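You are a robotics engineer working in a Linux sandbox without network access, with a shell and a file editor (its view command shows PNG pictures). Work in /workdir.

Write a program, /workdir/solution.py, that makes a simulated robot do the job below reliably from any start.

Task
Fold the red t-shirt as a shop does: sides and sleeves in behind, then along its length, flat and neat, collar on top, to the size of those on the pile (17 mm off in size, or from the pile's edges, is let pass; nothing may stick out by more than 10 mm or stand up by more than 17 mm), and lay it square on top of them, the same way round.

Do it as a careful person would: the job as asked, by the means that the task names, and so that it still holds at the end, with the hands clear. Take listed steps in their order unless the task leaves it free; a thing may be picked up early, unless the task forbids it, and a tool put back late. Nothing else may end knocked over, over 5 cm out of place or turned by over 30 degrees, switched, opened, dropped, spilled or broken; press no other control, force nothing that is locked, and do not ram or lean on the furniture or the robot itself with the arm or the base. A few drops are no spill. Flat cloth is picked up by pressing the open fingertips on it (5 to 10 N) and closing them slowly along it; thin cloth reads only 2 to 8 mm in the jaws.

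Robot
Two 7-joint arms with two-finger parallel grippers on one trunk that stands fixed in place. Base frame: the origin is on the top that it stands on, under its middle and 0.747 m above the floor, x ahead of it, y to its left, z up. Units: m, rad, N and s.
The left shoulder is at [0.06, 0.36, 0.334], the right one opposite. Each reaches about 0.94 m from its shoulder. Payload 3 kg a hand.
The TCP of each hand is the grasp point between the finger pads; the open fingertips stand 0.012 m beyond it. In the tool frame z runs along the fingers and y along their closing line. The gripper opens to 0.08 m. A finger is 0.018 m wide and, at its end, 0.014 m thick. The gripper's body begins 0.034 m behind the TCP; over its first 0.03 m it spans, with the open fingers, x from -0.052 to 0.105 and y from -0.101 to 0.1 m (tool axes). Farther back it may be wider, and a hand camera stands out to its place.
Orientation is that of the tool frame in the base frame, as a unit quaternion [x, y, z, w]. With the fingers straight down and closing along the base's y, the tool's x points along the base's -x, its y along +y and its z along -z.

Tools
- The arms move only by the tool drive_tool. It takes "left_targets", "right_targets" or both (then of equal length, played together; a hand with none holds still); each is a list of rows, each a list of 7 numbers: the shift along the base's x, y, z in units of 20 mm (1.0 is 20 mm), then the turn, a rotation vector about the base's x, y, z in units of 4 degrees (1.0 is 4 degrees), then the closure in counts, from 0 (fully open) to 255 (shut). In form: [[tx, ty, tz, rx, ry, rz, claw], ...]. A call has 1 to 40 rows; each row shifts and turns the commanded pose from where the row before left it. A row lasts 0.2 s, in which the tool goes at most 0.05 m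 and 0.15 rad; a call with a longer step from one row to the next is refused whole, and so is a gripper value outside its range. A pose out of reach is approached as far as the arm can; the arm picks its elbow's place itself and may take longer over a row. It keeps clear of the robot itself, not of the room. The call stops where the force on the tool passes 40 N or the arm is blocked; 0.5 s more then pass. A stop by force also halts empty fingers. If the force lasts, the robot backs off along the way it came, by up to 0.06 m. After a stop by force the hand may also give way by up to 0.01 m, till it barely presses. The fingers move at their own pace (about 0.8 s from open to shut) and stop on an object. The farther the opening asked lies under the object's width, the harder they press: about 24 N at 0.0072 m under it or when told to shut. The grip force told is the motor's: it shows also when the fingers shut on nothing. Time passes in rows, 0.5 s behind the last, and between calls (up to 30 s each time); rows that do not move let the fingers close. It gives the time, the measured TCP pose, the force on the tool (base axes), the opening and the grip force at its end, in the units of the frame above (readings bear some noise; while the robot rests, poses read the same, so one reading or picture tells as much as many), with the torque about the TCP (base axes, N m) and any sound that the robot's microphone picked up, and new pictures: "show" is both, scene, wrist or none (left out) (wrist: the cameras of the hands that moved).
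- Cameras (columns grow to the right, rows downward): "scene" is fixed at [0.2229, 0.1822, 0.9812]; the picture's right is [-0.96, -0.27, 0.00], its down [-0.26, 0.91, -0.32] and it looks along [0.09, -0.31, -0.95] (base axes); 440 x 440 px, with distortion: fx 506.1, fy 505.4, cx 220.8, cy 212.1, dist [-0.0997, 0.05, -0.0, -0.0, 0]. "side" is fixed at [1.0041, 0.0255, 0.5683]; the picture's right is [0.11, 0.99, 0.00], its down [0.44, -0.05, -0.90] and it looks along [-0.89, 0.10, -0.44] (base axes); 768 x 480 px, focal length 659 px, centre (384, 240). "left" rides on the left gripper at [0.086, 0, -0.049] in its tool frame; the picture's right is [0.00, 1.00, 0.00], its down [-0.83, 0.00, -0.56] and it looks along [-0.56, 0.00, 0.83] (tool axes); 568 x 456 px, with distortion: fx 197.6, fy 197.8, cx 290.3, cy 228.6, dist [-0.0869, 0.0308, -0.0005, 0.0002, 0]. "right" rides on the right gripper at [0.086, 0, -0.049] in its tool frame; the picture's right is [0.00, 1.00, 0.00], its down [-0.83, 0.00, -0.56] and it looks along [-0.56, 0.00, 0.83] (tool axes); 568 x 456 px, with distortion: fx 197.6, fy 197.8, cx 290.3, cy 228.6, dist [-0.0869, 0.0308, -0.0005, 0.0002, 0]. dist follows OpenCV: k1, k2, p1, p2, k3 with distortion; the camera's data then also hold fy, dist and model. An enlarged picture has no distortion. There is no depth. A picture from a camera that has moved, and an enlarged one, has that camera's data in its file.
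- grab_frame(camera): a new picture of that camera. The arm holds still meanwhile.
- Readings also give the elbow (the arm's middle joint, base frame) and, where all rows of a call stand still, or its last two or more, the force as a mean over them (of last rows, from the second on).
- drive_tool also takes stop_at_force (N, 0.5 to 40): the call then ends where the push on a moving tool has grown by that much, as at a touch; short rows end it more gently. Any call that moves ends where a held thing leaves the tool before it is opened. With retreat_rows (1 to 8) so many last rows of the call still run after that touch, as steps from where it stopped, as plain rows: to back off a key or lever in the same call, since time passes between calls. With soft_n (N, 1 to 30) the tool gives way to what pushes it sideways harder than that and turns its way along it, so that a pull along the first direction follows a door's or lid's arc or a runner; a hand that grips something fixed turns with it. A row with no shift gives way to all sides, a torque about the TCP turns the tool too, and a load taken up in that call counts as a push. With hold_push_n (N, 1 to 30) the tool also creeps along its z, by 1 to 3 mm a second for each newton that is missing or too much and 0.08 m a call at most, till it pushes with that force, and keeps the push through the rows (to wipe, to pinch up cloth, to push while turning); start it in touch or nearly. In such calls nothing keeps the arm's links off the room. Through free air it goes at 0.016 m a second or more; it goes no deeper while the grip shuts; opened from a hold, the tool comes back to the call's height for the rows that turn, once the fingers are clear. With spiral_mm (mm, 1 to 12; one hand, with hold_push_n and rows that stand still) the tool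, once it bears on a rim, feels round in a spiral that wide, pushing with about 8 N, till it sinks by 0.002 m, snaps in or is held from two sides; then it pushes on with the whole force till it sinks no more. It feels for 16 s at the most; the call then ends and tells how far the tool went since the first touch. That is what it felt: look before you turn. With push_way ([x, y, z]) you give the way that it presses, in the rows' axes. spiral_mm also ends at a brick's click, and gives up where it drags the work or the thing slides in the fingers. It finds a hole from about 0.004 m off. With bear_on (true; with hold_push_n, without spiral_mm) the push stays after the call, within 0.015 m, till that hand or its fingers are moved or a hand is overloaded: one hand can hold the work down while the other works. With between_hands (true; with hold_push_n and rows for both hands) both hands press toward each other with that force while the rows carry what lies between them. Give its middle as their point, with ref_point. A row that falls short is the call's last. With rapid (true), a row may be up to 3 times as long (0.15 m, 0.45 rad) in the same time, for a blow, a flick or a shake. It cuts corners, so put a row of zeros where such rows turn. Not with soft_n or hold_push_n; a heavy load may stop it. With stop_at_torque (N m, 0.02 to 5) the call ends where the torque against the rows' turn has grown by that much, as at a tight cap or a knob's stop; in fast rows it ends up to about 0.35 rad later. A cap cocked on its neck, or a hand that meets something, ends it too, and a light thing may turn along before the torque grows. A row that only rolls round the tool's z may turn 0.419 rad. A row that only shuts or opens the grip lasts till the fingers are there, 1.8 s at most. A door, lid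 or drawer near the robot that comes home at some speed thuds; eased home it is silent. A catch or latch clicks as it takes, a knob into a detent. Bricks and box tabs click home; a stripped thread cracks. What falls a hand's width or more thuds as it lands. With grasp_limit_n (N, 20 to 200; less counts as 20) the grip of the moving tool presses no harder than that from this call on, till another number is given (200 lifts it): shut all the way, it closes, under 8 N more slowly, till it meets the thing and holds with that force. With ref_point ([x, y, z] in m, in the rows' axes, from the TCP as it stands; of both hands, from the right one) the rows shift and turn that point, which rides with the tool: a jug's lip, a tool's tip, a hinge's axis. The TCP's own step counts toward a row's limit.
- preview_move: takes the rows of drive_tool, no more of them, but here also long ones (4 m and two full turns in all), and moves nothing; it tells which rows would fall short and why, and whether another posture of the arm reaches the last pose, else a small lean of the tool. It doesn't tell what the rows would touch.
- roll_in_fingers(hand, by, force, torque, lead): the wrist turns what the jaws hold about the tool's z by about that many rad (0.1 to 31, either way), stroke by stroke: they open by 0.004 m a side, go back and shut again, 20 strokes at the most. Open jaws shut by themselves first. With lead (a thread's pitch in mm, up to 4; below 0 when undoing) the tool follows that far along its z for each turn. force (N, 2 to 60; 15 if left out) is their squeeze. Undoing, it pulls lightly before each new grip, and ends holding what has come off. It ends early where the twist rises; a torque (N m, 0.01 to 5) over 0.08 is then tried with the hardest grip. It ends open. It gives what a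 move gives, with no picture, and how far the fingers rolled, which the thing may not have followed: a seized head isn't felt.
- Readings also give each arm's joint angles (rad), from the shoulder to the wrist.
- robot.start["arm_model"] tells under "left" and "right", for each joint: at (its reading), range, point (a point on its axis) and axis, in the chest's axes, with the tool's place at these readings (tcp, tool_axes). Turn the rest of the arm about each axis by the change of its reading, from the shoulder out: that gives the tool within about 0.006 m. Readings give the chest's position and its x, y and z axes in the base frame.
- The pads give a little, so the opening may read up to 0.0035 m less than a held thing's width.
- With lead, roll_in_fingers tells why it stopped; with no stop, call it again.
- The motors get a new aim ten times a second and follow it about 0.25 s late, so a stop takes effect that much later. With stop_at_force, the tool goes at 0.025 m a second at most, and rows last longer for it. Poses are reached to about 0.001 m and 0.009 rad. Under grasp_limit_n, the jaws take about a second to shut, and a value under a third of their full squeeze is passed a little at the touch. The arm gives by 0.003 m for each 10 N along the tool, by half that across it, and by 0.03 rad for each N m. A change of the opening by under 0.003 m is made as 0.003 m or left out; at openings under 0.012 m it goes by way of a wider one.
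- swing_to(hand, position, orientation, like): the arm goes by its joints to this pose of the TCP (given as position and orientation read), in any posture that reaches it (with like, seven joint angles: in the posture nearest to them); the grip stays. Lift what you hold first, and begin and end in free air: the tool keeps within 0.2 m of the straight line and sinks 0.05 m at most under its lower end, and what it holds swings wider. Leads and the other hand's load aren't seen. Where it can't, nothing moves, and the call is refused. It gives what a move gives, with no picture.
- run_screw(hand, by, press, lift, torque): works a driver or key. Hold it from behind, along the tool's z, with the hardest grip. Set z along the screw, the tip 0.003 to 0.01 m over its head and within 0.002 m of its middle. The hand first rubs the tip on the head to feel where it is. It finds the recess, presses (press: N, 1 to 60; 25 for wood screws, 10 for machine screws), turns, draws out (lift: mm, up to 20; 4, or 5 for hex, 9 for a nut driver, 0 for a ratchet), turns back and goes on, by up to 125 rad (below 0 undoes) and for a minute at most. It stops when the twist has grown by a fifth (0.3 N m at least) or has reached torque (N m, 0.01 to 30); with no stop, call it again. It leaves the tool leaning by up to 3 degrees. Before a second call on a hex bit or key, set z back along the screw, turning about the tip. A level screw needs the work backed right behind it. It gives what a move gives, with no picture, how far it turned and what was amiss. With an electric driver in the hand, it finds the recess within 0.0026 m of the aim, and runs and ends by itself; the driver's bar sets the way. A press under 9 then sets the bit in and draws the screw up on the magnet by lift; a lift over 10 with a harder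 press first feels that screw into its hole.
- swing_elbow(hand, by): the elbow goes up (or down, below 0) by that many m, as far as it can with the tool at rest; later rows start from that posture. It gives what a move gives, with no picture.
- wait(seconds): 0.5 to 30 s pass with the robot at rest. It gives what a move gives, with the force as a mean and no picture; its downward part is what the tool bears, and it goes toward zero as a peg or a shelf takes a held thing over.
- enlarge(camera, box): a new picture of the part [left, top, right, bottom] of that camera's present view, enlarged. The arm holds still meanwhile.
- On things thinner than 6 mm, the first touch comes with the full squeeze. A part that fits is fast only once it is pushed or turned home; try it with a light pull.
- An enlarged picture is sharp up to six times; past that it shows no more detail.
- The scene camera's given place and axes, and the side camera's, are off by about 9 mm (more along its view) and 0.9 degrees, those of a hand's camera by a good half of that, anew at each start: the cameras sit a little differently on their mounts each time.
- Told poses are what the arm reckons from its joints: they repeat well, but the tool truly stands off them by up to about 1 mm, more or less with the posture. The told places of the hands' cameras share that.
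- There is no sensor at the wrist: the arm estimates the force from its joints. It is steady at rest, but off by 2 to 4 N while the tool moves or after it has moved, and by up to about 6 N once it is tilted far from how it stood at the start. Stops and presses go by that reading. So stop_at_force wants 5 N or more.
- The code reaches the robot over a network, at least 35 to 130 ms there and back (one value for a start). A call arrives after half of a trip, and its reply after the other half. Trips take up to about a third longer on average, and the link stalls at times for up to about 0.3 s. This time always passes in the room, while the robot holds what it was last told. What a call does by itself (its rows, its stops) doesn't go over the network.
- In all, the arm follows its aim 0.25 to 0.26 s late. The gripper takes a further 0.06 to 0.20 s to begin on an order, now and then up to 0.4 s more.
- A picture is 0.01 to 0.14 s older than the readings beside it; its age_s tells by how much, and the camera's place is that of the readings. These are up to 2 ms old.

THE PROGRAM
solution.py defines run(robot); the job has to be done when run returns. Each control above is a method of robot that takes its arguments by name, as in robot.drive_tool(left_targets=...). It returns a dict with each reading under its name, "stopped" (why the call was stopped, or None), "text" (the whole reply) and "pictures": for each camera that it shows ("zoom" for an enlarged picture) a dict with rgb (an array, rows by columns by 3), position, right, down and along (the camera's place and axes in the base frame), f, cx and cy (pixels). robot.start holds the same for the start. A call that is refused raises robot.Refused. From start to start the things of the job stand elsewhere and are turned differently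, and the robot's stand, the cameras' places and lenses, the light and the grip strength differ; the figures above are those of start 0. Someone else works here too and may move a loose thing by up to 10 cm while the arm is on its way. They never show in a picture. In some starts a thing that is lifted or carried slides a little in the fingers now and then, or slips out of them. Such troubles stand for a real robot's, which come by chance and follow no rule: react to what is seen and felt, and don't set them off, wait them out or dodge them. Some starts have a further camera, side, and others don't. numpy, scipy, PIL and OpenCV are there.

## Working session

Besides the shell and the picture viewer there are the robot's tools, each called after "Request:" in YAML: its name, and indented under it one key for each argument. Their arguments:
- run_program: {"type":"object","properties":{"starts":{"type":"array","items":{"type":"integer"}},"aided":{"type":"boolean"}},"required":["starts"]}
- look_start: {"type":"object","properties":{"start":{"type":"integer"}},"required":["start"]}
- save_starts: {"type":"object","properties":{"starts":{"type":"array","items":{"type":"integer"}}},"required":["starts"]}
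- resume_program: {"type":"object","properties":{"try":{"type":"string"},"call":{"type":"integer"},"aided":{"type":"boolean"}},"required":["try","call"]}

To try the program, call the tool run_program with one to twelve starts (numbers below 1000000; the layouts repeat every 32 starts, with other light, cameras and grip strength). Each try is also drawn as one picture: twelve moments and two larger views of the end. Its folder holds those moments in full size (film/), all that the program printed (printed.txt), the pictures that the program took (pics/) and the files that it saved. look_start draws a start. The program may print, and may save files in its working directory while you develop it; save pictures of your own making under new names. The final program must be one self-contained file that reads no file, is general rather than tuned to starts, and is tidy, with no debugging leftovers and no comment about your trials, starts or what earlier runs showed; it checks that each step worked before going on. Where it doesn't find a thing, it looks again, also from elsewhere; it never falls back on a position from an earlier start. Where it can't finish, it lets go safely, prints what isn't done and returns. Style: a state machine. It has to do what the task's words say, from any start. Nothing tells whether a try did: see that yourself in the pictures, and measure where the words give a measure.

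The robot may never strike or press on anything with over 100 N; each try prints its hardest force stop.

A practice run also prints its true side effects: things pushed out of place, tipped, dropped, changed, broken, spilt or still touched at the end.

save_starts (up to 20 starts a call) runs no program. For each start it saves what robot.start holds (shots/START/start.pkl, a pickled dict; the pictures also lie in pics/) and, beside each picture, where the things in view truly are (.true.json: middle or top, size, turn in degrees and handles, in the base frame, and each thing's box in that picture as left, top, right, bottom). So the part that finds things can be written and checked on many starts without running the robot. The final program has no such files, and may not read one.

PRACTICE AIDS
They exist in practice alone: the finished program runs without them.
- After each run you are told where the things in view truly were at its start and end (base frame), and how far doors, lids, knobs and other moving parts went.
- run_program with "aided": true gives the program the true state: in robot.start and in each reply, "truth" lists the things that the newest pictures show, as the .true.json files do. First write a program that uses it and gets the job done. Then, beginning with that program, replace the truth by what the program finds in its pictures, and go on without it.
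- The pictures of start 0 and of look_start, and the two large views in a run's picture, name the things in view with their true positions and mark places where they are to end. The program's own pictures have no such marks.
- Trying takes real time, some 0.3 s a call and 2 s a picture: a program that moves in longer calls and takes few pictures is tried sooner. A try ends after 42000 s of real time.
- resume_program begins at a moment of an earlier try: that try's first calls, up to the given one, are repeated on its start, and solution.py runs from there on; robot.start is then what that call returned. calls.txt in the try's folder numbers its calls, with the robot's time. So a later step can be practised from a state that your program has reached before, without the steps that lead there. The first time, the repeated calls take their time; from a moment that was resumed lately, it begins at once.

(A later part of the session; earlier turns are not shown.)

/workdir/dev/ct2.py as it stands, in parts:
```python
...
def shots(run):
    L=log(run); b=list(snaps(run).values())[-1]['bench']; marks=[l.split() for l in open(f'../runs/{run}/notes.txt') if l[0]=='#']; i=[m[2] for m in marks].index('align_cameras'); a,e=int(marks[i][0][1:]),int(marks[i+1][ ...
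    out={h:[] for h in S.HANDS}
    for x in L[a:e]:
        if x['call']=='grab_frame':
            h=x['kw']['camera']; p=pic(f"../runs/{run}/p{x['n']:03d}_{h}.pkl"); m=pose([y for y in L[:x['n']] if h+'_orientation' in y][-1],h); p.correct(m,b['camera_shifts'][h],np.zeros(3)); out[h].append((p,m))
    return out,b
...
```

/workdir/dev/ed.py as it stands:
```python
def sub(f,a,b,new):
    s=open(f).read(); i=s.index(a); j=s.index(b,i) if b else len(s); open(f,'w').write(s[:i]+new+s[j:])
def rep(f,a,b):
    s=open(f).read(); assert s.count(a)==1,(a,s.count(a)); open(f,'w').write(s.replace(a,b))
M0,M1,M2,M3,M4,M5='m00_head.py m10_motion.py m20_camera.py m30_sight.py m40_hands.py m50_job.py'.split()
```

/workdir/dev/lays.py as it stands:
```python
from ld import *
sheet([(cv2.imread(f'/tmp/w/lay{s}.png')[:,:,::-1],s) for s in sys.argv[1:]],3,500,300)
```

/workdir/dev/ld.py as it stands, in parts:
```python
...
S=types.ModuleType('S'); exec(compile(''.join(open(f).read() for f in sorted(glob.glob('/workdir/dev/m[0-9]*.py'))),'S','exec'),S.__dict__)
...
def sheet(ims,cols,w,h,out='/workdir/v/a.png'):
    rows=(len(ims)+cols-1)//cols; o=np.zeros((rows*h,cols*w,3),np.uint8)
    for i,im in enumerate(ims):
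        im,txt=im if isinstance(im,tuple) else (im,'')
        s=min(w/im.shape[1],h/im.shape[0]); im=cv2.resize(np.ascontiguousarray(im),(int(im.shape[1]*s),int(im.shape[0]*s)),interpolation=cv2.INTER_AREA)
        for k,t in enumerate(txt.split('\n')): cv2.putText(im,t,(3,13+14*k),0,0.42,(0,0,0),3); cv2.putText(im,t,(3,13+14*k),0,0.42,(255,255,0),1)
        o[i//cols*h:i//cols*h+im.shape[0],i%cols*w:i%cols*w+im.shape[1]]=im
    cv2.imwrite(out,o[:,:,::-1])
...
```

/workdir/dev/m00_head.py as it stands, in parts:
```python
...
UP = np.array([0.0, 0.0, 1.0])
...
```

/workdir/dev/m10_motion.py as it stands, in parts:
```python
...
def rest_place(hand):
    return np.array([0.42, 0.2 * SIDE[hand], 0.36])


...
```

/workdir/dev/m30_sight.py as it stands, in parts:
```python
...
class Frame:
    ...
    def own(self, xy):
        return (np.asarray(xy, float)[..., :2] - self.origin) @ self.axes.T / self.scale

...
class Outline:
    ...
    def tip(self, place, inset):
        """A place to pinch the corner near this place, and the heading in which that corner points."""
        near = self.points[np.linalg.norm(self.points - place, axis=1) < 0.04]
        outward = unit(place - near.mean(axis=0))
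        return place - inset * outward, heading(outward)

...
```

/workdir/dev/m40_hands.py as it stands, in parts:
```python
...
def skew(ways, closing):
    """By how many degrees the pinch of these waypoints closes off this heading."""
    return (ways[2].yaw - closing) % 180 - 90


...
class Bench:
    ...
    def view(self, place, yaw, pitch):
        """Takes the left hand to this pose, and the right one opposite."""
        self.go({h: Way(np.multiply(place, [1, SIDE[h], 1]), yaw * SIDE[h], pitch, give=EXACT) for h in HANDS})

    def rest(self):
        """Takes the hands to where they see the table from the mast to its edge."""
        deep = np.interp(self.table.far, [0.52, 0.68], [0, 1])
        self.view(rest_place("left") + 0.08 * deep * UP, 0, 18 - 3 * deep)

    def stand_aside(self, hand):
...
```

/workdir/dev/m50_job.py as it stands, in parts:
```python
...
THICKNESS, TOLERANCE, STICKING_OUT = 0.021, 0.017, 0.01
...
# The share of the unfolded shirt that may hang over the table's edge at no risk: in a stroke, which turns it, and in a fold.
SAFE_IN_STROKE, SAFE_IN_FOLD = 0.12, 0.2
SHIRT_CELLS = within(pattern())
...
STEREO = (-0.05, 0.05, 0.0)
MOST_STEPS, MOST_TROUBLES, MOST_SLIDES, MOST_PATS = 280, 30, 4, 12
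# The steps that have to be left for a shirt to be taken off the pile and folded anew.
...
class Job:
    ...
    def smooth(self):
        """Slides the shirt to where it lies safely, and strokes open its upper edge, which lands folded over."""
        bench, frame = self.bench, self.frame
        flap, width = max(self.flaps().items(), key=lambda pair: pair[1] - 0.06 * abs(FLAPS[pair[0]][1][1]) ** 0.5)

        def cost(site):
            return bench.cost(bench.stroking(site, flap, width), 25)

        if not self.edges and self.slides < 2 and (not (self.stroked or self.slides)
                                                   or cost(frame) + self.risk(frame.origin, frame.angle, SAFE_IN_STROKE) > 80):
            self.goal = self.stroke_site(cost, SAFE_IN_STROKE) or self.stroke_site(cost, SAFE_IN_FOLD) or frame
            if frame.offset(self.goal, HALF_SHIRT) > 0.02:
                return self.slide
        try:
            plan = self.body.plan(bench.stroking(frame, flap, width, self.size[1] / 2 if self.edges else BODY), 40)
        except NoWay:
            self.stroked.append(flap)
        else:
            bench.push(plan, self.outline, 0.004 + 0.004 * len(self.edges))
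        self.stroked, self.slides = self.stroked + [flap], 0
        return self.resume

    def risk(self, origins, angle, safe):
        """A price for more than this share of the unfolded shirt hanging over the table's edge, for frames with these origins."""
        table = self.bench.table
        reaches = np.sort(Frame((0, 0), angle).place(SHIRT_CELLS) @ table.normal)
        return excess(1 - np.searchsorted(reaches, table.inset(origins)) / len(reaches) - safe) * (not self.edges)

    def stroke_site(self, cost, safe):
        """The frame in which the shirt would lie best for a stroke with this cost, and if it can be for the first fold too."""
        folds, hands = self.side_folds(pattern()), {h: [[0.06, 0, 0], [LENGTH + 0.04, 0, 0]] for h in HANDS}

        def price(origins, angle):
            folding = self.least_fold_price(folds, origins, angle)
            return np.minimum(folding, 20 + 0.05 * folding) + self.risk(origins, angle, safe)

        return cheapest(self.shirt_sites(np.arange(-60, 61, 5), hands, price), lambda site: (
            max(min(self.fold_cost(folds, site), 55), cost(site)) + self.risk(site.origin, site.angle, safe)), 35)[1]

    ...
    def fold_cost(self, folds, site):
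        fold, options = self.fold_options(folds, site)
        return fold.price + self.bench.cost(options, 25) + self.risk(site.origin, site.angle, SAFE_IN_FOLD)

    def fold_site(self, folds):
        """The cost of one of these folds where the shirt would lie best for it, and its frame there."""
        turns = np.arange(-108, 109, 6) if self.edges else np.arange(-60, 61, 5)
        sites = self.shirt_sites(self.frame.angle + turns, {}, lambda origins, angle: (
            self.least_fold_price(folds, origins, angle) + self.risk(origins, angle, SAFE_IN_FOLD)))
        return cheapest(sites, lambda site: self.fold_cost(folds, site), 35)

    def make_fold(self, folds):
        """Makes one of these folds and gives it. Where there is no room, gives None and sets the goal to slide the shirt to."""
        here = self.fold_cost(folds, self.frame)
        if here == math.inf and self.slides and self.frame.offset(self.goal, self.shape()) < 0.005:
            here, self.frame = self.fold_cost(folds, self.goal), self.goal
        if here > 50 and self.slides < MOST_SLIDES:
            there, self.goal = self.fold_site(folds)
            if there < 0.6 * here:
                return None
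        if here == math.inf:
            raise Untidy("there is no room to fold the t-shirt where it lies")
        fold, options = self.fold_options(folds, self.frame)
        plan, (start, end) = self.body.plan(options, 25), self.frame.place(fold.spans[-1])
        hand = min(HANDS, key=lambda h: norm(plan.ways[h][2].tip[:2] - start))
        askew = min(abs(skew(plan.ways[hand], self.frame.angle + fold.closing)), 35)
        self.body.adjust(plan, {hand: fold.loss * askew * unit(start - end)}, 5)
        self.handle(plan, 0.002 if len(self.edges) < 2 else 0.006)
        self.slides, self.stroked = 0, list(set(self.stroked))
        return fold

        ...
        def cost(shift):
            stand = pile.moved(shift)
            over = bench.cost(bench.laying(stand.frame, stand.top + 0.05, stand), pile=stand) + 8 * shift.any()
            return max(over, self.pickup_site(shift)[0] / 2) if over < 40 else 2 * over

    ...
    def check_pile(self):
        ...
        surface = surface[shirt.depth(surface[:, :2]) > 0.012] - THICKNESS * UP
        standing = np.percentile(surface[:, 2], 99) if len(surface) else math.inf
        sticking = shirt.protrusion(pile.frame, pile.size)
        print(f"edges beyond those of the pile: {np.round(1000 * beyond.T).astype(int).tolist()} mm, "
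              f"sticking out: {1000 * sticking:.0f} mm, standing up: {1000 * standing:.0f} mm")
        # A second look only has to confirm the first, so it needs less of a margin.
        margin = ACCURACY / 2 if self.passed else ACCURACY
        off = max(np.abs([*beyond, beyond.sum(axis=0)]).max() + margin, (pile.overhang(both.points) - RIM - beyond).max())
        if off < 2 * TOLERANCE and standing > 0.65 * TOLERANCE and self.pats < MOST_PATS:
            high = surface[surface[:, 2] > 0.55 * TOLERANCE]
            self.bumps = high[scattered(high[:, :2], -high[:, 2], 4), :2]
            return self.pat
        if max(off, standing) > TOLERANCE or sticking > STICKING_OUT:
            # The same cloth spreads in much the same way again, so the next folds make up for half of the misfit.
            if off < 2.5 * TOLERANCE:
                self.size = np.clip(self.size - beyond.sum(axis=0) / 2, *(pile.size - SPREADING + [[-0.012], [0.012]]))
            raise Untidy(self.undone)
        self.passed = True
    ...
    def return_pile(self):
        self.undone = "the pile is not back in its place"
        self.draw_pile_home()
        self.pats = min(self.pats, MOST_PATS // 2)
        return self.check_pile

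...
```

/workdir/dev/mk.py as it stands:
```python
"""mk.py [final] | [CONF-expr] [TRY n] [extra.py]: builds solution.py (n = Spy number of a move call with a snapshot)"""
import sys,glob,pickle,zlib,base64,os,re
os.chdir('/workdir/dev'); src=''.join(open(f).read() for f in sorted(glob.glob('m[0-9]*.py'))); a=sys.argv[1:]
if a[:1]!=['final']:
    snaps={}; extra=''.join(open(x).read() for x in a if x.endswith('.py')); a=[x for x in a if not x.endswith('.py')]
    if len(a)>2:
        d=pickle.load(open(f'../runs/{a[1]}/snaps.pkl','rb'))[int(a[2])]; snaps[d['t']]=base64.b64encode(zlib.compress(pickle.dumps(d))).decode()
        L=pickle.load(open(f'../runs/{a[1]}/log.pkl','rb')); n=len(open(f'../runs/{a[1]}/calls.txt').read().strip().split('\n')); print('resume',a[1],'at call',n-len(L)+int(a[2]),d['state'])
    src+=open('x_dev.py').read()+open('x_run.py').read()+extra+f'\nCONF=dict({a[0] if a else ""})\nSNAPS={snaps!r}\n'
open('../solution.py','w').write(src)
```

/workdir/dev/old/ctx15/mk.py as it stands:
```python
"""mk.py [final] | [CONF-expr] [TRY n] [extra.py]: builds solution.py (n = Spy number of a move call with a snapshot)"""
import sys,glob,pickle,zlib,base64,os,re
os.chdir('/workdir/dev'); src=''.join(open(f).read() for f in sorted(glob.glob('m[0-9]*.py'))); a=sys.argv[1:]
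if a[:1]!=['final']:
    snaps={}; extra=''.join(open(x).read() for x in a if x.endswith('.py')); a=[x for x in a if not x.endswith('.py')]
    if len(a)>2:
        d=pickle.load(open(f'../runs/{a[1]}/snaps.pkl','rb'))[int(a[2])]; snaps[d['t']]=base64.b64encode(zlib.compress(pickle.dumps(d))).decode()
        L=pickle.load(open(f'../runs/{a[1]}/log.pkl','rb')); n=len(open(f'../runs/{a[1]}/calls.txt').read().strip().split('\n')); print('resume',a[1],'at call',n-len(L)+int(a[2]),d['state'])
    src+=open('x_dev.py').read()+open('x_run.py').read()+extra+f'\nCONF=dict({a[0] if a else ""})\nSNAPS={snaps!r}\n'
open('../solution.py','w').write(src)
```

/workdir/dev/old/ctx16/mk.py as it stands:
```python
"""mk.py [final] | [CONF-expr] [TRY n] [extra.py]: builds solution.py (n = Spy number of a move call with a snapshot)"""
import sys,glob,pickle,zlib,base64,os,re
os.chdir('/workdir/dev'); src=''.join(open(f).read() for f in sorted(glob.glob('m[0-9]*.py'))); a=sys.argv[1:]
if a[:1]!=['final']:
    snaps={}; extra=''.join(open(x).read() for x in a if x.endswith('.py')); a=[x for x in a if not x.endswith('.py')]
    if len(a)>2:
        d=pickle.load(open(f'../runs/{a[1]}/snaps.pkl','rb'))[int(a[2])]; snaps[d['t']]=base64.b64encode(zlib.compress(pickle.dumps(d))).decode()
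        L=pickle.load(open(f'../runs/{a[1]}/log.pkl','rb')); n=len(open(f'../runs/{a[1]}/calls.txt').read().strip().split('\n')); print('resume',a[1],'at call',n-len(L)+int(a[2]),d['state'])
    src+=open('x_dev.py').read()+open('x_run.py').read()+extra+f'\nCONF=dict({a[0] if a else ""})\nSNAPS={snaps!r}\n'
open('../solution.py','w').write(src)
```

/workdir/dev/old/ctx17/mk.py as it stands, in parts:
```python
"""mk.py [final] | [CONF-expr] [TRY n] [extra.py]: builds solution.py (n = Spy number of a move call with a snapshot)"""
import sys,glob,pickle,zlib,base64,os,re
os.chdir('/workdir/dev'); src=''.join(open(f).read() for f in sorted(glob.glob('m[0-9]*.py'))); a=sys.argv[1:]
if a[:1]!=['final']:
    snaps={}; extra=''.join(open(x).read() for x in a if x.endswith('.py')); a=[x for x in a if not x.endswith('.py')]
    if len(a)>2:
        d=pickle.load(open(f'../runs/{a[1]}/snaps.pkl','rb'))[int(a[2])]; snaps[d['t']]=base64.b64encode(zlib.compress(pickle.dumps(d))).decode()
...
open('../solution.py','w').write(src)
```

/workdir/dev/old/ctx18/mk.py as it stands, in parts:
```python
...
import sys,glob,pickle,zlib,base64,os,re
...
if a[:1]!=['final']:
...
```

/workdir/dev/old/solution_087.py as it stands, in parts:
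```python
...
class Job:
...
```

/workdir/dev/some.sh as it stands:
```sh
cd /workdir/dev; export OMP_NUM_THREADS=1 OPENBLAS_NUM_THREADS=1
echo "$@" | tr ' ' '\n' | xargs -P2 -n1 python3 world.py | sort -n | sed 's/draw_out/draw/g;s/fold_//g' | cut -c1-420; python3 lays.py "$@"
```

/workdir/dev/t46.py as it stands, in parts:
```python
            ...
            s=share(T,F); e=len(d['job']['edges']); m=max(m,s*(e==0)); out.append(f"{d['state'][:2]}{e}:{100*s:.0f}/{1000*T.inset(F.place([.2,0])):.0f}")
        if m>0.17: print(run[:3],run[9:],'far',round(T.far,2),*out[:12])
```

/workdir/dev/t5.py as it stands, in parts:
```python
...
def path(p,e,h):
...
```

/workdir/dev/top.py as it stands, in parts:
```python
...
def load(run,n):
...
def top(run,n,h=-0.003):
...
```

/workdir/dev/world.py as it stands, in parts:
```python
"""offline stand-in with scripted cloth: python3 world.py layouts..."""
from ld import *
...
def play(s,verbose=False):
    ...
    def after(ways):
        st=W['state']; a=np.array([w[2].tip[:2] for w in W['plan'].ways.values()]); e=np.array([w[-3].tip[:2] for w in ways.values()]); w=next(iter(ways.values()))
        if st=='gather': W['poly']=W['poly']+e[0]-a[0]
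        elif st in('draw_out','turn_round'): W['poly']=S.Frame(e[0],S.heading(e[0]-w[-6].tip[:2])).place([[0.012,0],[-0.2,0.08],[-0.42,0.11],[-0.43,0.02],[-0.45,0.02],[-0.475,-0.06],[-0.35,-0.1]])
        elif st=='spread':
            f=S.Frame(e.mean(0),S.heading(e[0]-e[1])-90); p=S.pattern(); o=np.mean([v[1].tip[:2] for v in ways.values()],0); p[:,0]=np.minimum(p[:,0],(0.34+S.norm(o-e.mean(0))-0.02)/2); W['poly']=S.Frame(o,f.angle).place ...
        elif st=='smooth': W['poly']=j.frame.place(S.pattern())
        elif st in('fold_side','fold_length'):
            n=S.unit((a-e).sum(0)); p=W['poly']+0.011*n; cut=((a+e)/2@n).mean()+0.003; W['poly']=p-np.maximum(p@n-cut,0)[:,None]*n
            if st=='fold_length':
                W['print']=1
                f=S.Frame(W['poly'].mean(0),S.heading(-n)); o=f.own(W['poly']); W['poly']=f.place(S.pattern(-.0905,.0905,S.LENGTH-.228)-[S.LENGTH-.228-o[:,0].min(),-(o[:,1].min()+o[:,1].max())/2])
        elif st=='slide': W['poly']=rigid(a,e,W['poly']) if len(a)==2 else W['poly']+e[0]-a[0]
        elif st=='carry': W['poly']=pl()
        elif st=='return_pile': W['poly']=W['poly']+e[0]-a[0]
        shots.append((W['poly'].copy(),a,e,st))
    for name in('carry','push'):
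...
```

View /workdir/v/a.png

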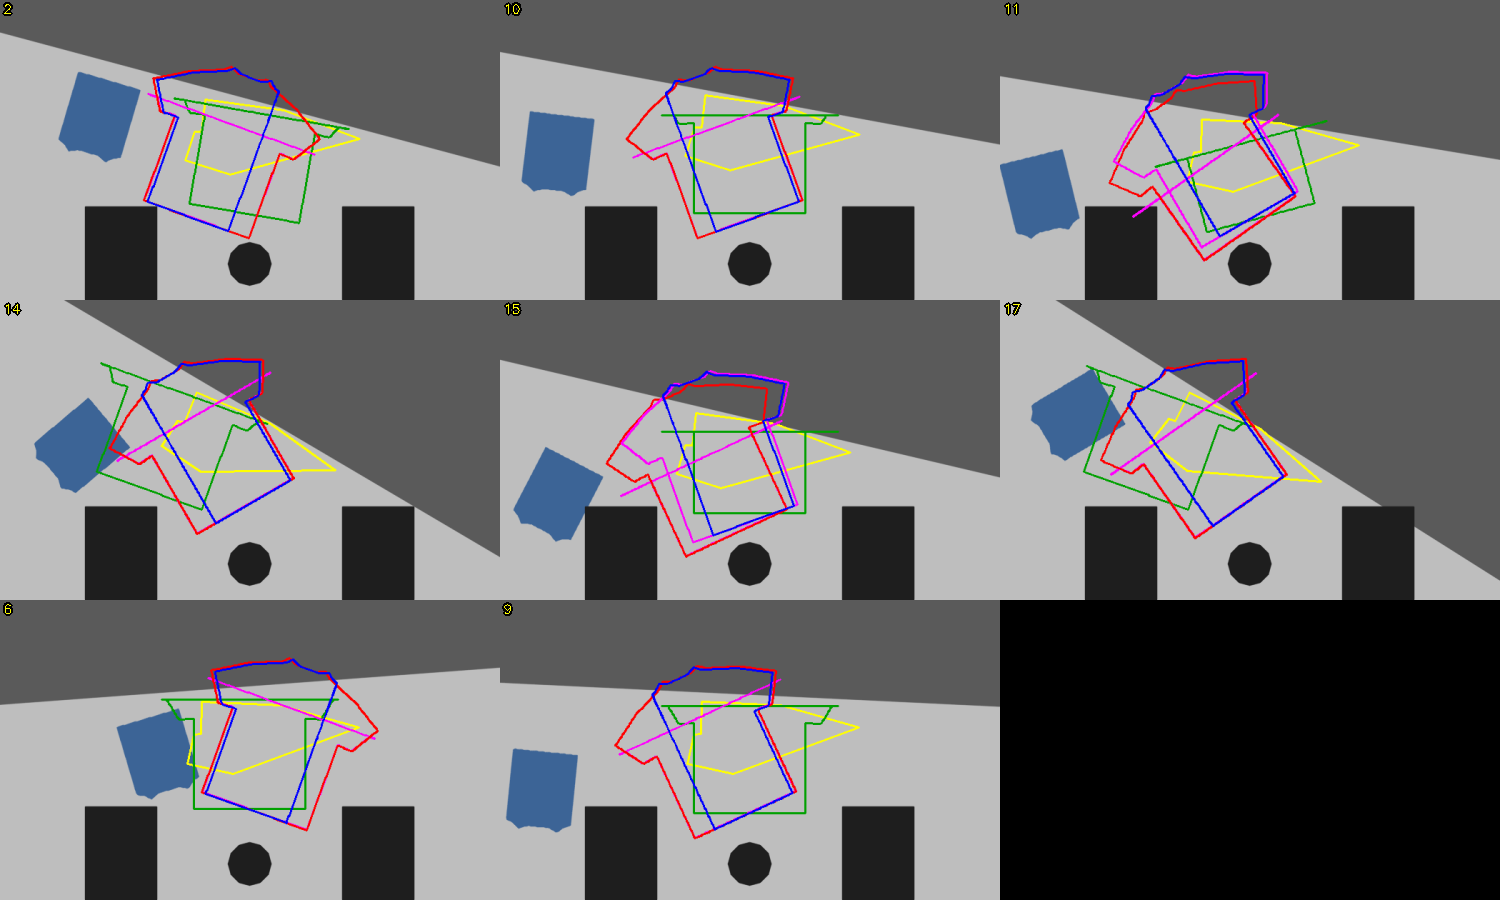

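```bash
cd /workdir/dev; cat > /tmp/w/x.py <<'E'
from ed import *
rep(M4,'''        deep = np.interp(self.table.far, [0.52, 0.68], [0, 1])
        self.view(rest_place("left") + 0.08 * deep * UP, 0, 18 - 3 * deep)
''','''        rise, pitch = (np.interp(self.table.far, [0.43, 0.48, 0.52, 0.68], values) for values in ([0.04, 0, 0, 0.08], [21, 18, 18, 15]))
        self.view(rest_place("left") + rise * UP, 0, pitch)
''')
rep(M5,'SAFE_IN_STROKE, SAFE_IN_FOLD = 0.12, 0.2','SAFE_IN_STROKE, SAFE_IN_FOLD = 0.135, 0.2')
rep(M5,'SAFE_IN_STROKE) > 80):','SAFE_IN_STROKE) > 70):')
rep(M5,'''        if off < 2 * TOLERANCE and standing > 0.65 * TOLERANCE and self.pats < MOST_PATS:
''','''        flat_enough = (0.65 if self.pats < MOST_PATS / 2 else 0.9) * TOLERANCE
        if off < 2 * TOLERANCE and standing > flat_enough and self.pats < MOST_PATS:
''')
rep(M5,'MOST_PATS = 280, 30, 4, 12','MOST_PATS = 280, 30, 4, 24')
rep(M5,'min(self.pats, MOST_PATS // 2)','min(self.pats, MOST_PATS // 4)')
rep('world.py',"""        shots.append(""","""        if st=='fold_side' and os.environ.get('U')=='1': out.extend(f"{h[0]}{np.round(100*v[2].tip[:2]).astype(int).tolist()}own{np.round(100*j.frame.own(v[2].tip)).astype(int).tolist()}p{v[2].pitch:.0f}sk{S.skew(v,j.frame.angle+90):.0f}" for h,v in W['plan'].ways.items())
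        shots.append(""")
E
python3 - < /tmp/w/x.py; time U=1 sh some.sh 2 10 11 14 15 17 6 9 | sed 's/^\([0-9]*\).*spread/\1/' | cut -c1-330; grep -h -A1 "fold_side" ../runs/079_start36[3679]/notes.txt ../runs/086_start418/notes.txt ../runs/078_start330/notes.txt | grep plan | cut -c1-150 | head -14
```

```text
2 5 smooth <27%-10> 21 33/4s slide (-10) 0 0 smooth <11%-20> 33/4s 33/3s side <11%-20> 22 22 l[11, 0]own[4, -15]p-19sk8 r[35, -18]own[33, -24]p18sk1
6 10 smooth <17%-0> 7 18 slide (-15) 1 1 smooth <13%-15> 18 28 side <13%-15> 7 7 l[12, -16]own[1, -15]p12sk18 r[40, -32]own[33, -24]p11sk0
9 10 smooth <21%-0> 13 23 slide (20) 1 1 smooth <15%20> 23 32 side <15%20> 13 13 l[36, 34]own[33, 24]p28sk-1 r[10, 16]own[1, 15]p21sk-23
10 4 smooth <24%-0> 19 23 slide (20) 1 1 smooth <15%20> 26 26 side <15%20> 18 18 l[36, 34]own[33, 24]p27sk42 r[10, 15]own[1, 15]p-17sk-24
11 65/3s smooth <30%15> 95 x 50/3s 33/4s 32 21 74/4s 21 x x x 34 x 18 x 14 x 13 x 28 slide (10) 18 18 smooth <13%25> 33/3s 33 side <13%25> 53/2s 37 16 slide (5) 0 0 side <20%30> 16 16 l[29, 37]own[33, 24]p31sk-7 r[9, 15]own[4, 15]p-18sk-30
14 7 smooth <18%-20> 21 16 slide (45) 1 1 smooth <15%25> 16 16 side <15%25> 16 16 l[35, 36]own[33, 24]p22sk8 r[10, 15]own[1, 15]p-11sk-4
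15 15 smooth <40%-0> 63 112/5s 47 49 x x x 109/5s x 27 64/4s 34 x 15 x 14 x 59 x 16 slide (60) 2 2 smooth <13%60> 14 14 side <13%60> x x x x x x 59/2s 24 slide (-35) 1 1 side <22%25> 24 24 l[34, 39]own[33, 24]p30sk-8 r[9, 18]own[1, 15]p-2sk39
17 20 smooth <19%-20> 18 11 slide (55) 1 1 smooth <13%35> 11 11 side <13%35> 19 19 l[29, 41]own[33, 24]p31sk-4 r[9, 15]own[2, 15]p-17sk-41
   plan 0 cost 4.9 l [0.41, 0.32][14, 14]->[0.484, 0.042, 0.011][13, 0, -18] r [0.139, 0.152][2, 3]->[0.165, 0.053, 0.011][-22, 9, -7]
   plan 0 cost 19.6 l [0.41, 0.14][-86, 7]->[0.132, 0.119, 0.011][-88, 17, 14] r [0.356, -0.142][100, 12]->[0.225, -0.152, 0.011][108, 29, 17]
   plan 0 cost 6.2 l [0.385, 0.355][20, 13]->[0.484, 0.085, 0.008][19, 2, -18] r [0.129, 0.164][2, 18]->[0.166, 0.065, 0.008][5, 24, -13]
   plan 0 cost 7.7 l [0.554, 0.267][45, 6]->[0.293, 0.406, 0.008][12, 34, 9] r [0.332, 0.032][62, 1]->[0.216, 0.093, 0.008][62, 3, 18]
   plan 0 cost 3.8 l [0.405, 0.355][18, 11]->[0.493, 0.089, 0.007][17, 1, -18] r [0.139, 0.165][2, 13]->[0.166, 0.083, 0.007][-7, 8, -11]
   plan 1 cost 5.7 l [0.397, 0.335][15, 12]->[0.472, 0.066, 0.007][15, 1, -18] r [0.122, 0.168][174, -17]->[0.151, 0.067, 0.007][185, -9, 14]
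   plan 0 cost 17.3 l [0.424, 0.118][-73, 5]->[0.128, 0.133, 0.007][-32, 31, -1] r [0.338, -0.159][94, 17]->[0.178, -0.15, 0.007][107, 31, 17]
   plan 0 cost 6.7 l [0.37, 0.365][24, 15]->[0.483, 0.116, 0.011][24, 2, -19] r [0.126, 0.158][3, 16]->[0.166, 0.069, 0.011][-9, 16, -11]
   plan 0 cost 6.1 l [0.557, 0.297][61, 10]->[0.293, 0.4, 0.011][46, 33, 8] r [0.367, 0.044][68, 1]->[0.264, 0.085, 0.011][68, 3, 18]
   plan 0 cost 37.5 l [0.142, 0.135][-22, 32]->[0.234, 0.185, 0.009][-25, 27, 18] r [0.199, -0.17][74, 27]->[0.44, -0.04, 0.009][73, 1, -19]
   plan 0 cost 12.3 l [0.426, 0.062][-119, -2]->[0.324, 0.12, 0.009][-116, 1, -7] r [0.347, -0.238][74, 22]->[0.14, -0.12, 0.009][103, 20, -4]
   plan 0 cost 19.7 l [0.371, 0.227][36, 1]->[0.454, -0.037, 0.009][39, 10, -17] r [0.143, 0.066][-14, 16]->[0.177, -0.043, 0.009][16, 0, -5]
   plan 0 cost 15.5 l [0.464, 0.107][-88, 6]->[0.158, 0.133, 0.009][-76, 22, 5] r [0.355, -0.191][91, 18]->[0.227, -0.18, 0.009][108, 37, 16]
   plan 0 cost 8.1 l [0.4, 0.317][8, 16]->[0.49, 0.042, 0.011][6, 3, -18] r [0.139, 0.136][1, 6]->[0.172, 0.035, 0.011][-29, 8, -6]
real	1m59.047s
user	3m35.047s
sys	0m2.559s
```

```bash
cd /workdir/dev; cat > /tmp/w/x.py <<'E'
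from ed import *
rep(M5,'SAFE_IN_STROKE, SAFE_IN_FOLD = 0.135, 0.2','SAFE_IN_STROKE, SAFE_IN_FOLD = 0.13, 0.22')
rep(M5,'''np.arange(-60, 61, 5), hands, price), lambda site: (
            max(min(self.fold_cost(folds, site), 55), cost(site)) + self.risk(site.origin, site.angle, safe)), 35)[1]''','''np.arange(-50, 51, 5), hands, price), lambda site: (
            max(min(self.fold_cost(folds, site), 35), cost(site) + self.risk(site.origin, site.angle, safe))), 35)[1]''')
rep(M5,'''        if here > 50 and self.slides < MOST_SLIDES:
            there, self.goal = self.fold_site(folds)
''','''        if here > (50 if self.edges or self.slides else 10) and self.slides < MOST_SLIDES:
            there, self.goal = self.fold_site(folds)
''')
E
python3 - < /tmp/w/x.py; time U=1 sh some.sh 2 10 11 14 15 17 6 9 5 18| sed 's/^\([0-9]*\).*spread/\1/' | cut -c1-330
```

```text
2 5 smooth <27%-10> 21 33/4s slide (-10) 0 0 smooth <11%-20> 33/4s 33/3s side <11%-20> 22 x 33 22 l[11, 0]own[4, -15]p-19sk8 r[35, -18]own[33, -24]p18sk1
5 10 smooth <0%-0> 3 4 slide (30) 1 1 smooth <0%30> 5 25 side <0%30> 4 4 l[55, -8]own[33, -24]p4sk-11 r[23, -16]own[1, -14]p23sk0
6 10 smooth <17%-0> 7 18 slide (-15) 1 1 smooth <13%-15> 18 28 side <13%-15> 7 7 l[12, -16]own[1, -15]p12sk18 r[40, -32]own[33, -24]p11sk0
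9 10 smooth <21%-0> 15 20 slide (25) 1 1 smooth <14%25> 20 20 side <13%25> 18 17 18 l[33, 36]own[33, 24]p25sk1 r[9, 15]own[1, 15]p-15sk-18
10 4 smooth <24%-0> 18 27 slide (15) 1 1 smooth <15%15> 27 27 side <14%15> 16 14 16 l[38, 32]own[33, 24]p22sk-18 r[10, 16]own[1, 15]p21sk-21
11 65/4s smooth <30%15> 95 x 50/3s 33/4s 32 21 x x x 58 x 18 x 34 x 13 x 77 x 82/4s slide (10) 18 18 smooth <13%25> 33/4s 33/2s side <13%25> 53/2s 37 16 slide (5) 0 0 side <20%30> 16 16 l[29, 37]own[33, 24]p31sk-7 r[9, 15]own[4, 15]p-18sk-30
14 7 smooth <18%-20> 15 24 slide (50) 1 1 smooth <13%30> 24 24 side <13%30> 15 11 15 l[33, 38]own[33, 24]p26sk2 r[10, 15]own[1, 15]p12sk1
15 15 smooth <40%-0> x x 36/3s 47 x 109/6s 60/4s 27 x 28 x x x 12 x 11 x 34 x x slide (35) 4 4 smooth <14%35> 27 27 side <14%35> 62/4s 24 slide (-10) 0 0 side <23%25> 25 25 l[33, 38]own[33, 24]p30sk-4 r[9, 17]own[1, 15]p2sk29
17 20 smooth <19%-20> 18 11 slide (55) 1 1 smooth <13%35> 11 11 side <13%35> 19 4 slide (20) 0 0 side <9%55> 4 4 l[26, 48]own[33, 24]p31sk-6 r[15, 17]own[1, 15]p-3sk2
18 2 smooth <0%10> 2 2 slide (30) 1 1 smooth <0%40> 2 2 side <0%40> 2 2 l[58, -6]own[33, -24]p0sk0 r[28, -19]own[1, -15]p21sk-0
real	2m9.371s
user	4m8.498s
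sys	0m2.934s
```

```bash
cd /workdir/dev
python3 mk.py "wall=2300,most=dict(fold_length=0,recover=8)"
```

```text
(no output)
```

Request:
run_program:
  starts: [458,459,482,489,490,491,494,495,497,510,523,527]
  aided: true

```text
start 458: the program ran to its end; ended at 265 s after 208 calls; force stops 0; side effects: none; picture: runs/088_start458/film.png
truly, at the start (base frame, m): red t-shirt middle [0.216, 0.098, 0.018], its own corners (two of the hem, then the upper outer ends) [[0.263, 0.129, 0.0], [0.213, 0.092, -0.002], [0.174, 0.155, -0.002], [0.277, -0.008, -0.002]], the middle of its top edge [0.176, 0.057, -0.001], 22% lying open; folded blue t-shirt middle [0.304, 0.532, 0.049], turned 82.0 degrees; folded yellow t-shirt middle [0.291, 0.533, 0.027], turned 83.0 degrees; folded green t-shirt middle [0.297, 0.529, 0.007], turned 81.0 degrees
truly, at the end (base frame, m): red t-shirt middle [0.232, 0.033, 0.005], its own corners (two of the hem, then the upper outer ends) [[0.272, -0.184, 0.012], [0.203, -0.175, 0.022], [0.279, 0.142, 0.002], [0.158, 0.12, 0.027]], the middle of its top edge [0.237, 0.198, 0.002], 48% lying open

start 459: the program ran to its end; ended at 531 s after 298 calls; force stops 0; side effects: none; picture: runs/088_start459/film.png
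truly, at the start (base frame, m): red t-shirt middle [0.235, 0.182, 0.018], its own corners (two of the hem, then the upper outer ends) [[0.289, 0.194, 0.0], [0.23, 0.177, -0.002], [0.215, 0.249, -0.002], [0.254, 0.06, -0.002]], the middle of its top edge [0.183, 0.157, -0.002], 22% lying open; folded blue t-shirt middle [0.192, 0.569, 0.049], turned 102.0 degrees; folded yellow t-shirt middle [0.182, 0.572, 0.027], turned 104.0 degrees; folded green t-shirt middle [0.189, 0.566, 0.007], turned 101.0 degrees
truly, at the end (base frame, m): red t-shirt middle [0.27, 0.101, 0.002], its own corners (two of the hem, then the upper outer ends) [[0.176, -0.137, -0.002], [0.032, 0.148, 0.0], [0.251, 0.344, 0.006], [0.427, -0.07, -0.019]], the middle of its top edge [0.256, 0.101, 0.003], 69% lying open; folded blue t-shirt middle [0.192, 0.569, 0.049], turned 102.0 degrees; folded yellow t-shirt middle [0.182, 0.572, 0.027], turned 104.0 degrees; folded green t-shirt middle [0.189, 0.566, 0.007], turned 101.0 degrees

start 482: the program ran to its end; ended at 292 s after 176 calls; force stops 3, the hardest at 62 N; side effects: none; picture: runs/088_start482/film.png
truly, at the start (base frame, m): red t-shirt middle [0.213, -0.05, 0.017], its own corners (two of the hem, then the upper outer ends) [[0.266, -0.033, -0.002], [0.208, -0.056, -0.003], [0.188, 0.015, -0.004], [0.244, -0.17, -0.004]], the middle of its top edge [0.164, -0.08, -0.003], 22% lying open; folded blue t-shirt middle [0.4, 0.418, 0.047], turned 72.0 degrees; folded yellow t-shirt middle [0.391, 0.425, 0.026], turned 73.0 degrees; folded green t-shirt middle [0.396, 0.419, 0.005], turned 70.0 degrees
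truly, at the end (base frame, m): red t-shirt middle [0.17, -0.043, 0.003], its own corners (two of the hem, then the upper outer ends) [[0.185, 0.165, 0.025], [0.211, 0.167, 0.018], [0.093, -0.133, 0.024], [0.173, -0.131, 0.009]], the middle of its top edge [0.132, -0.236, -0.003], 45% lying open; folded blue t-shirt middle [0.4, 0.418, 0.047], turned 72.0 degrees; folded yellow t-shirt middle [0.391, 0.425, 0.026], turned 73.0 degrees
smooth: a move was stopped: stopped in row 6 (left hand): the force on the tool passed its limit at 60 N (the readings are from after the stop); the commanded pose is now the measured one

start 489: the program ran to its end; ended at 252 s after 178 calls; force stops 1, the hardest at 48 N; side effects: none; picture: runs/088_start489/film.png
truly, at the start (base frame, m): red t-shirt middle [0.252, 0.116, 0.019], its own corners (two of the hem, then the upper outer ends) [[0.302, 0.139, 0.0], [0.248, 0.11, -0.001], [0.219, 0.178, -0.002], [0.296, 0.001, -0.001]], the middle of its top edge [0.206, 0.081, -0.001], 22% lying open; folded blue t-shirt middle [0.193, 0.572, 0.049], turned 83.0 degrees; folded yellow t-shirt middle [0.183, 0.578, 0.028], turned 84.0 degrees; folded green t-shirt middle [0.189, 0.574, 0.007], turned 82.0 degrees
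truly, at the end (base frame, m): red t-shirt middle [0.248, 0.04, 0.005], its own corners (two of the hem, then the upper outer ends) [[0.314, -0.167, 0.011], [0.258, -0.185, 0.017], [0.284, 0.143, 0.011], [0.17, 0.12, 0.02]], the middle of its top edge [0.217, 0.236, -0.001], 49% lying open

start 490: the program ran to its end; ended at 279 s after 194 calls; force stops 0; side effects: none; picture: runs/088_start490/film.png
truly, at the start (base frame, m): red t-shirt middle [0.216, 0.098, 0.018], its own corners (two of the hem, then the upper outer ends) [[0.263, 0.129, 0.0], [0.213, 0.092, -0.002], [0.174, 0.155, -0.002], [0.277, -0.008, -0.002]], the middle of its top edge [0.176, 0.057, -0.001], 22% lying open; folded blue t-shirt middle [0.304, 0.532, 0.049], turned 82.0 degrees; folded yellow t-shirt middle [0.291, 0.533, 0.027], turned 83.0 degrees; folded green t-shirt middle [0.297, 0.529, 0.007], turned 81.0 degrees
truly, at the end (base frame, m): red t-shirt middle [0.242, 0.045, 0.004], its own corners (two of the hem, then the upper outer ends) [[0.264, -0.165, 0.006], [0.212, -0.176, 0.012], [0.28, 0.143, 0.017], [0.203, 0.145, 0.015]], the middle of its top edge [0.269, 0.236, -0.002], 46% lying open
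fold_side: a pinch took no cloth

start 491: the program ran to its end; ended at 586 s after 333 calls; force stops 1, the hardest at 48 N; side effects: none; picture: runs/088_start491/film.png
truly, at the start (base frame, m): red t-shirt middle [0.235, 0.182, 0.018], its own corners (two of the hem, then the upper outer ends) [[0.289, 0.194, 0.0], [0.23, 0.177, -0.002], [0.215, 0.249, -0.002], [0.254, 0.06, -0.002]], the middle of its top edge [0.183, 0.157, -0.002], 22% lying open; folded blue t-shirt middle [0.192, 0.569, 0.049], turned 102.0 degrees; folded yellow t-shirt middle [0.182, 0.572, 0.027], turned 104.0 degrees; folded green t-shirt middle [0.189, 0.566, 0.007], turned 101.0 degrees
truly, at the end (base frame, m): red t-shirt middle [0.189, 0.04, 0.006], its own corners (two of the hem, then the upper outer ends) [[0.209, -0.175, 0.012], [0.179, -0.172, 0.009], [0.241, 0.131, 0.018], [0.113, 0.147, 0.022]], the middle of its top edge [0.185, 0.196, 0.001], 43% lying open
smooth: the t-shirt is no longer where it was seen

start 494: the program ran to its end; ended at 264 s after 185 calls; force stops 0; side effects: tee pile was pushed out of place; picture: runs/088_start494/film.png
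truly, at the start (base frame, m): red t-shirt middle [0.213, 0.057, 0.015], its own corners (two of the hem, then the upper outer ends) [[0.266, 0.075, -0.004], [0.209, 0.052, -0.005], [0.188, 0.123, -0.006], [0.244, -0.062, -0.005]], the middle of its top edge [0.164, 0.028, -0.005], 22% lying open; folded blue t-shirt middle [0.323, 0.487, 0.045], turned 39.0 degrees; folded yellow t-shirt middle [0.32, 0.496, 0.024], turned 40.0 degrees; folded green t-shirt middle [0.319, 0.486, 0.003], turned 37.0 degrees
truly, at the end (base frame, m): red t-shirt middle [0.326, 0.277, 0.001], its own corners (two of the hem, then the upper outer ends) [[0.294, 0.051, 0.01], [0.243, 0.082, 0.011], [0.387, 0.335, 0.005], [0.287, 0.39, 0.024]], the middle of its top edge [0.382, 0.457, -0.005], 47% lying open

start 495: the program ran to its end; ended at 386 s after 236 calls; force stops 0; side effects: none; picture: runs/088_start495/film.png
truly, at the start (base frame, m): red t-shirt middle [0.171, 0.152, 0.015], its own corners (two of the hem, then the upper outer ends) [[0.225, 0.164, -0.004], [0.166, 0.148, -0.006], [0.152, 0.22, -0.006], [0.19, 0.031, -0.006]], the middle of its top edge [0.119, 0.128, -0.005], 22% lying open; folded blue t-shirt middle [0.189, 0.534, 0.045], turned 63.0 degrees; folded yellow t-shirt middle [0.183, 0.545, 0.024], turned 64.0 degrees; folded green t-shirt middle [0.186, 0.536, 0.003], turned 61.0 degrees
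truly, at the end (base frame, m): red t-shirt middle [0.197, 0.047, 0.001], its own corners (two of the hem, then the upper outer ends) [[0.197, -0.158, 0.006], [0.145, -0.168, 0.008], [0.268, 0.148, 0.012], [0.155, 0.146, 0.014]], the middle of its top edge [0.185, 0.237, -0.005], 48% lying open

start 497: the program ran to its end; ended at 260 s after 189 calls; force stops 0; side effects: tee pile was pushed out of place; picture: runs/088_start497/film.png
truly, at the start (base frame, m): red t-shirt middle [0.199, 0.056, 0.019], its own corners (two of the hem, then the upper outer ends) [[0.252, 0.039, 0.0], [0.192, 0.055, -0.002], [0.217, 0.124, -0.002], [0.152, -0.058, -0.002]], the middle of its top edge [0.141, 0.062, -0.001], 22% lying open; folded blue t-shirt middle [0.408, 0.484, 0.049], turned 30.0 degrees; folded yellow t-shirt middle [0.404, 0.489, 0.028], turned 32.0 degrees; folded green t-shirt middle [0.403, 0.481, 0.007], turned 29.0 degrees
truly, at the end (base frame, m): red t-shirt middle [0.285, 0.319, 0.005], its own corners (two of the hem, then the upper outer ends) [[0.187, 0.117, 0.01], [0.148, 0.149, 0.017], [0.372, 0.36, 0.011], [0.287, 0.43, 0.024]], the middle of its top edge [0.371, 0.487, -0.001], 46% lying open

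start 510: the program ran to its end; ended at 242 s after 188 calls; force stops 0; side effects: none; picture: runs/088_start510/film.png
truly, at the start (base frame, m): red t-shirt middle [0.215, -0.028, 0.018], its own corners (two of the hem, then the upper outer ends) [[0.27, -0.025, 0.0], [0.209, -0.032, -0.002], [0.207, 0.041, -0.002], [0.214, -0.151, -0.002]], the middle of its top edge [0.159, -0.044, -0.002], 22% lying open
truly, at the end (base frame, m): red t-shirt middle [0.273, -0.03, 0.005], its own corners (two of the hem, then the upper outer ends) [[0.328, 0.189, 0.018], [0.372, 0.169, 0.019], [0.175, -0.11, 0.018], [0.258, -0.124, 0.014]], the middle of its top edge [0.196, -0.212, -0.002], 47% lying open; folded blue t-shirt middle [0.388, 0.39, 0.049], turned 70.0 degrees; folded yellow t-shirt middle [0.38, 0.402, 0.027], turned 71.0 degrees; folded green t-shirt middle [0.384, 0.393, 0.007], turned 68.0 degrees

start 523: the program ran to its end; ended at 470 s after 260 calls; force stops 0; side effects: none; picture: runs/088_start523/film.png
truly, at the start (base frame, m): red t-shirt middle [0.235, 0.182, 0.018], its own corners (two of the hem, then the upper outer ends) [[0.289, 0.194, 0.0], [0.23, 0.177, -0.002], [0.215, 0.249, -0.002], [0.254, 0.06, -0.002]], the middle of its top edge [0.183, 0.157, -0.002], 22% lying open; folded blue t-shirt middle [0.192, 0.569, 0.049], turned 102.0 degrees; folded yellow t-shirt middle [0.182, 0.572, 0.027], turned 104.0 degrees; folded green t-shirt middle [0.189, 0.566, 0.007], turned 101.0 degrees
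truly, at the end (base frame, m): red t-shirt middle [0.189, 0.044, 0.005], its own corners (two of the hem, then the upper outer ends) [[0.188, -0.161, 0.013], [0.143, -0.174, 0.009], [0.228, 0.148, 0.014], [0.14, 0.146, 0.021]], the middle of its top edge [0.186, 0.239, -0.002], 49% lying open

start 527: the program ran to its end; ended at 512 s after 279 calls; force stops 1, the hardest at 47 N; side effects: none; picture: runs/088_start527/film.png
truly, at the start (base frame, m): red t-shirt middle [0.171, 0.152, 0.015], its own corners (two of the hem, then the upper outer ends) [[0.225, 0.164, -0.004], [0.166, 0.147, -0.006], [0.152, 0.22, -0.006], [0.19, 0.031, -0.006]], the middle of its top edge [0.119, 0.128, -0.005], 22% lying open; folded blue t-shirt middle [0.189, 0.534, 0.045], turned 63.0 degrees; folded yellow t-shirt middle [0.183, 0.545, 0.024], turned 64.0 degrees; folded green t-shirt middle [0.186, 0.536, 0.003], turned 61.0 degrees
truly, at the end (base frame, m): red t-shirt middle [0.315, 0.156, -0.007], its own corners (two of the hem, then the upper outer ends) [[0.149, -0.069, -0.001], [0.067, 0.238, -0.004], [0.339, 0.335, 0.01], [0.412, -0.001, -0.093]], the middle of its top edge [0.479, 0.23, -0.03], 82% lying open; folded blue t-shirt middle [0.189, 0.534, 0.045], turned 63.0 degrees; folded green t-shirt middle [0.186, 0.536, 0.003], turned 61.0 degrees; folded yellow t-shirt middle [0.183, 0.545, 0.024], turned 64.0 degrees
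```

```bash
cd /workdir/dev; sed -i 's/if m>0.17: print/if m>0.05: print/; s/\*out\[:12\]/*out[:24]/' t46.py; python3 t46.py 088 | sed 's#/[0-9]*##g' | cut -c1-220; for s in 459 491 523 527 495; do echo $s $(grep '^#' ../runs/088_start$s/notes.txt | awk '$3!="inspect"{printf "%s:%s ", substr($3,1,3), substr($9,3,2)}' | cut -d' ' -f7-); done; grep -B2 STOP ../runs/088_start482/notes.txt | cut -c1-170
```

```text
088 458 far 0.46 sm0:19 sm0:16 fo0:21 fo1:19 sm1:0 sm1:0 fo1:0
088 459 far 0.41 sm0:37 sm0:15 sm0:16 sm0:25 sm0:16 sm0:18 sm0:18 sm0:18 sm0:30
088 482 far 0.44 sm0:23 sm0:13 fo0:16 fo0:21 fo1:20 fo1:0
088 489 far 0.47 sm0:23 sm0:14 fo0:17 fo1:17 fo1:0
088 490 far 0.46 sm0:22 sm0:15 fo0:16 fo1:16 fo1:0 fo1:0
088 491 far 0.41 sm0:27 sm0:14 sm0:14 sm0:19 sm0:20 sm0:14 sm0:13 sm0:11 sm0:14 sm0:13 fo0:17 sm0:22 fo0:14 sm0:20 fo0:21 fo1:21 sm1:0
088 494 far 0.37 sm0:24 sm0:15 fo0:22 fo1:21 fo1:0
088 495 far 0.4 sm0:39 sm0:15 sm0:17 sm0:24 sm0:14 sm0:14 fo0:19 fo0:24 fo1:25 fo1:0
088 497 far 0.34 sm0:14 sm0:15 fo0:23 fo1:23 fo1:0
088 510 far 0.51 sm0:13 sm0:12 sm0:13 fo0:14 sm1:15 fo1:15 fo1:0
088 523 far 0.41 sm0:31 sm0:14 sm0:19 sm0:15 sm0:16 sm0:16 sm0:15 sm0:14 fo0:17 fo0:23 fo1:24 fo1:0
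088 527 far 0.4 sm0:39 sm0:15 sm0:15 sm0:25 sm0:28 sm0:14 sm0:18 sm0:22 sm0:15
459 dra:22 spr:45 smo:56 sli:56 smo:56 sli:56 smo:56 smo:62 sli:62 smo:62 smo:75 smo:75 smo:75 spr:7 dra:39 dra:34 spr:51 spr:53 smo:68 sli:68
491 dra:22 spr:49 smo:63 sli:63 smo:63 rec:63 smo:63 smo:71 smo:74 sli:74 smo:76 sli:76 smo:77 smo:76 sli:76 smo:78 smo:84 fol:85 sli:85 che:78 smo:78 sli:78 che:84 fol:84 sli:84 che:8 smo:8 che:81 fol:81 che:6 fol:6 sli:6 che:7 smo:7 che:7 fol:7 che:43 smo:43 che:43 fol:43
523 dra:22 spr:47 smo:6 sli:6 smo:61 smo:67 sli:67 smo:65 smo:78 smo:78 sli:78 smo:79 sli:79 smo:79 fol:84 sli:84 che:79 fol:79 che:58 fol:58 sli:58 che:72 fol:72 che:49 fol:49
527 dra:22 spr:41 smo:55 sli:55 smo:55 smo:6 smo:66 sli:66 spr:69 spr:38 dra:43 spr:34 smo:57 sli:57 smo:58 smo:63 smo:73 sli:73 smo:8
495 dra:22 spr:41 smo:53 sli:53 smo:53 smo:6 smo:73 sli:73 smo:78 smo:81 fol:82 sli:82 che:79 fol:79 che:55 fol:55 sli:55 che:67 fol:67 che:48 fol:48
#98 (m94) smooth t 168.1 w 883 open 0.67 top 0.033
   plan 4 cost 18.1 l [0.264, 0.251][-49, 26]->[0.264, 0.251, -0.004][-49, 26, 0] r [0.27, 0.089][114, -18]->[0.47, -0.135, 0.001][114, -18, 0]
STOP 106 stopped in row 15 (left hand): the force on the tool passed its limit at 49 N (the readings are from after the stop); the commanded pose is now the measured one
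STOP 107 stopped in row 8 (left hand): the force on the tool passed its limit at 62 N (the readings are from after the stop); the commanded pose is now the measured one
STOP 108 stopped in row 6 (left hand): the force on the tool passed its limit at 60 N (the readings are from after the stop); the commanded pose is now the measured one
```

```bash
cd /workdir/dev; cat > t48.py <<'E'
"""top views at each look: t48.py RUN:first:count ..."""
from top import *
import json
ims=[]
for a in sys.argv[1:]:
    run,i,c=a.split(':'); ns=[]
    for f in glob.glob(f'../runs/{run}/pics/*_left.json'):
        n=int(os.path.basename(f).split('_')[0]); p=json.load(open(f))['position']
        if abs(p[1]-0.2)<0.01 and p[2]>0.42 and os.path.exists(f'../runs/{run}/pics/{n+2:03d}_zoom.png'): ns.append(n)
    ims+=[top(run,n) for n in sorted(ns)[int(i):int(i)+int(c)]]
sheet(ims,5,300,234)
E
python3 t48.py 088_start459:3:5 088_start527:3:5 088_start523:3:10 088_start495:3:5
```

```text
(no output)
```

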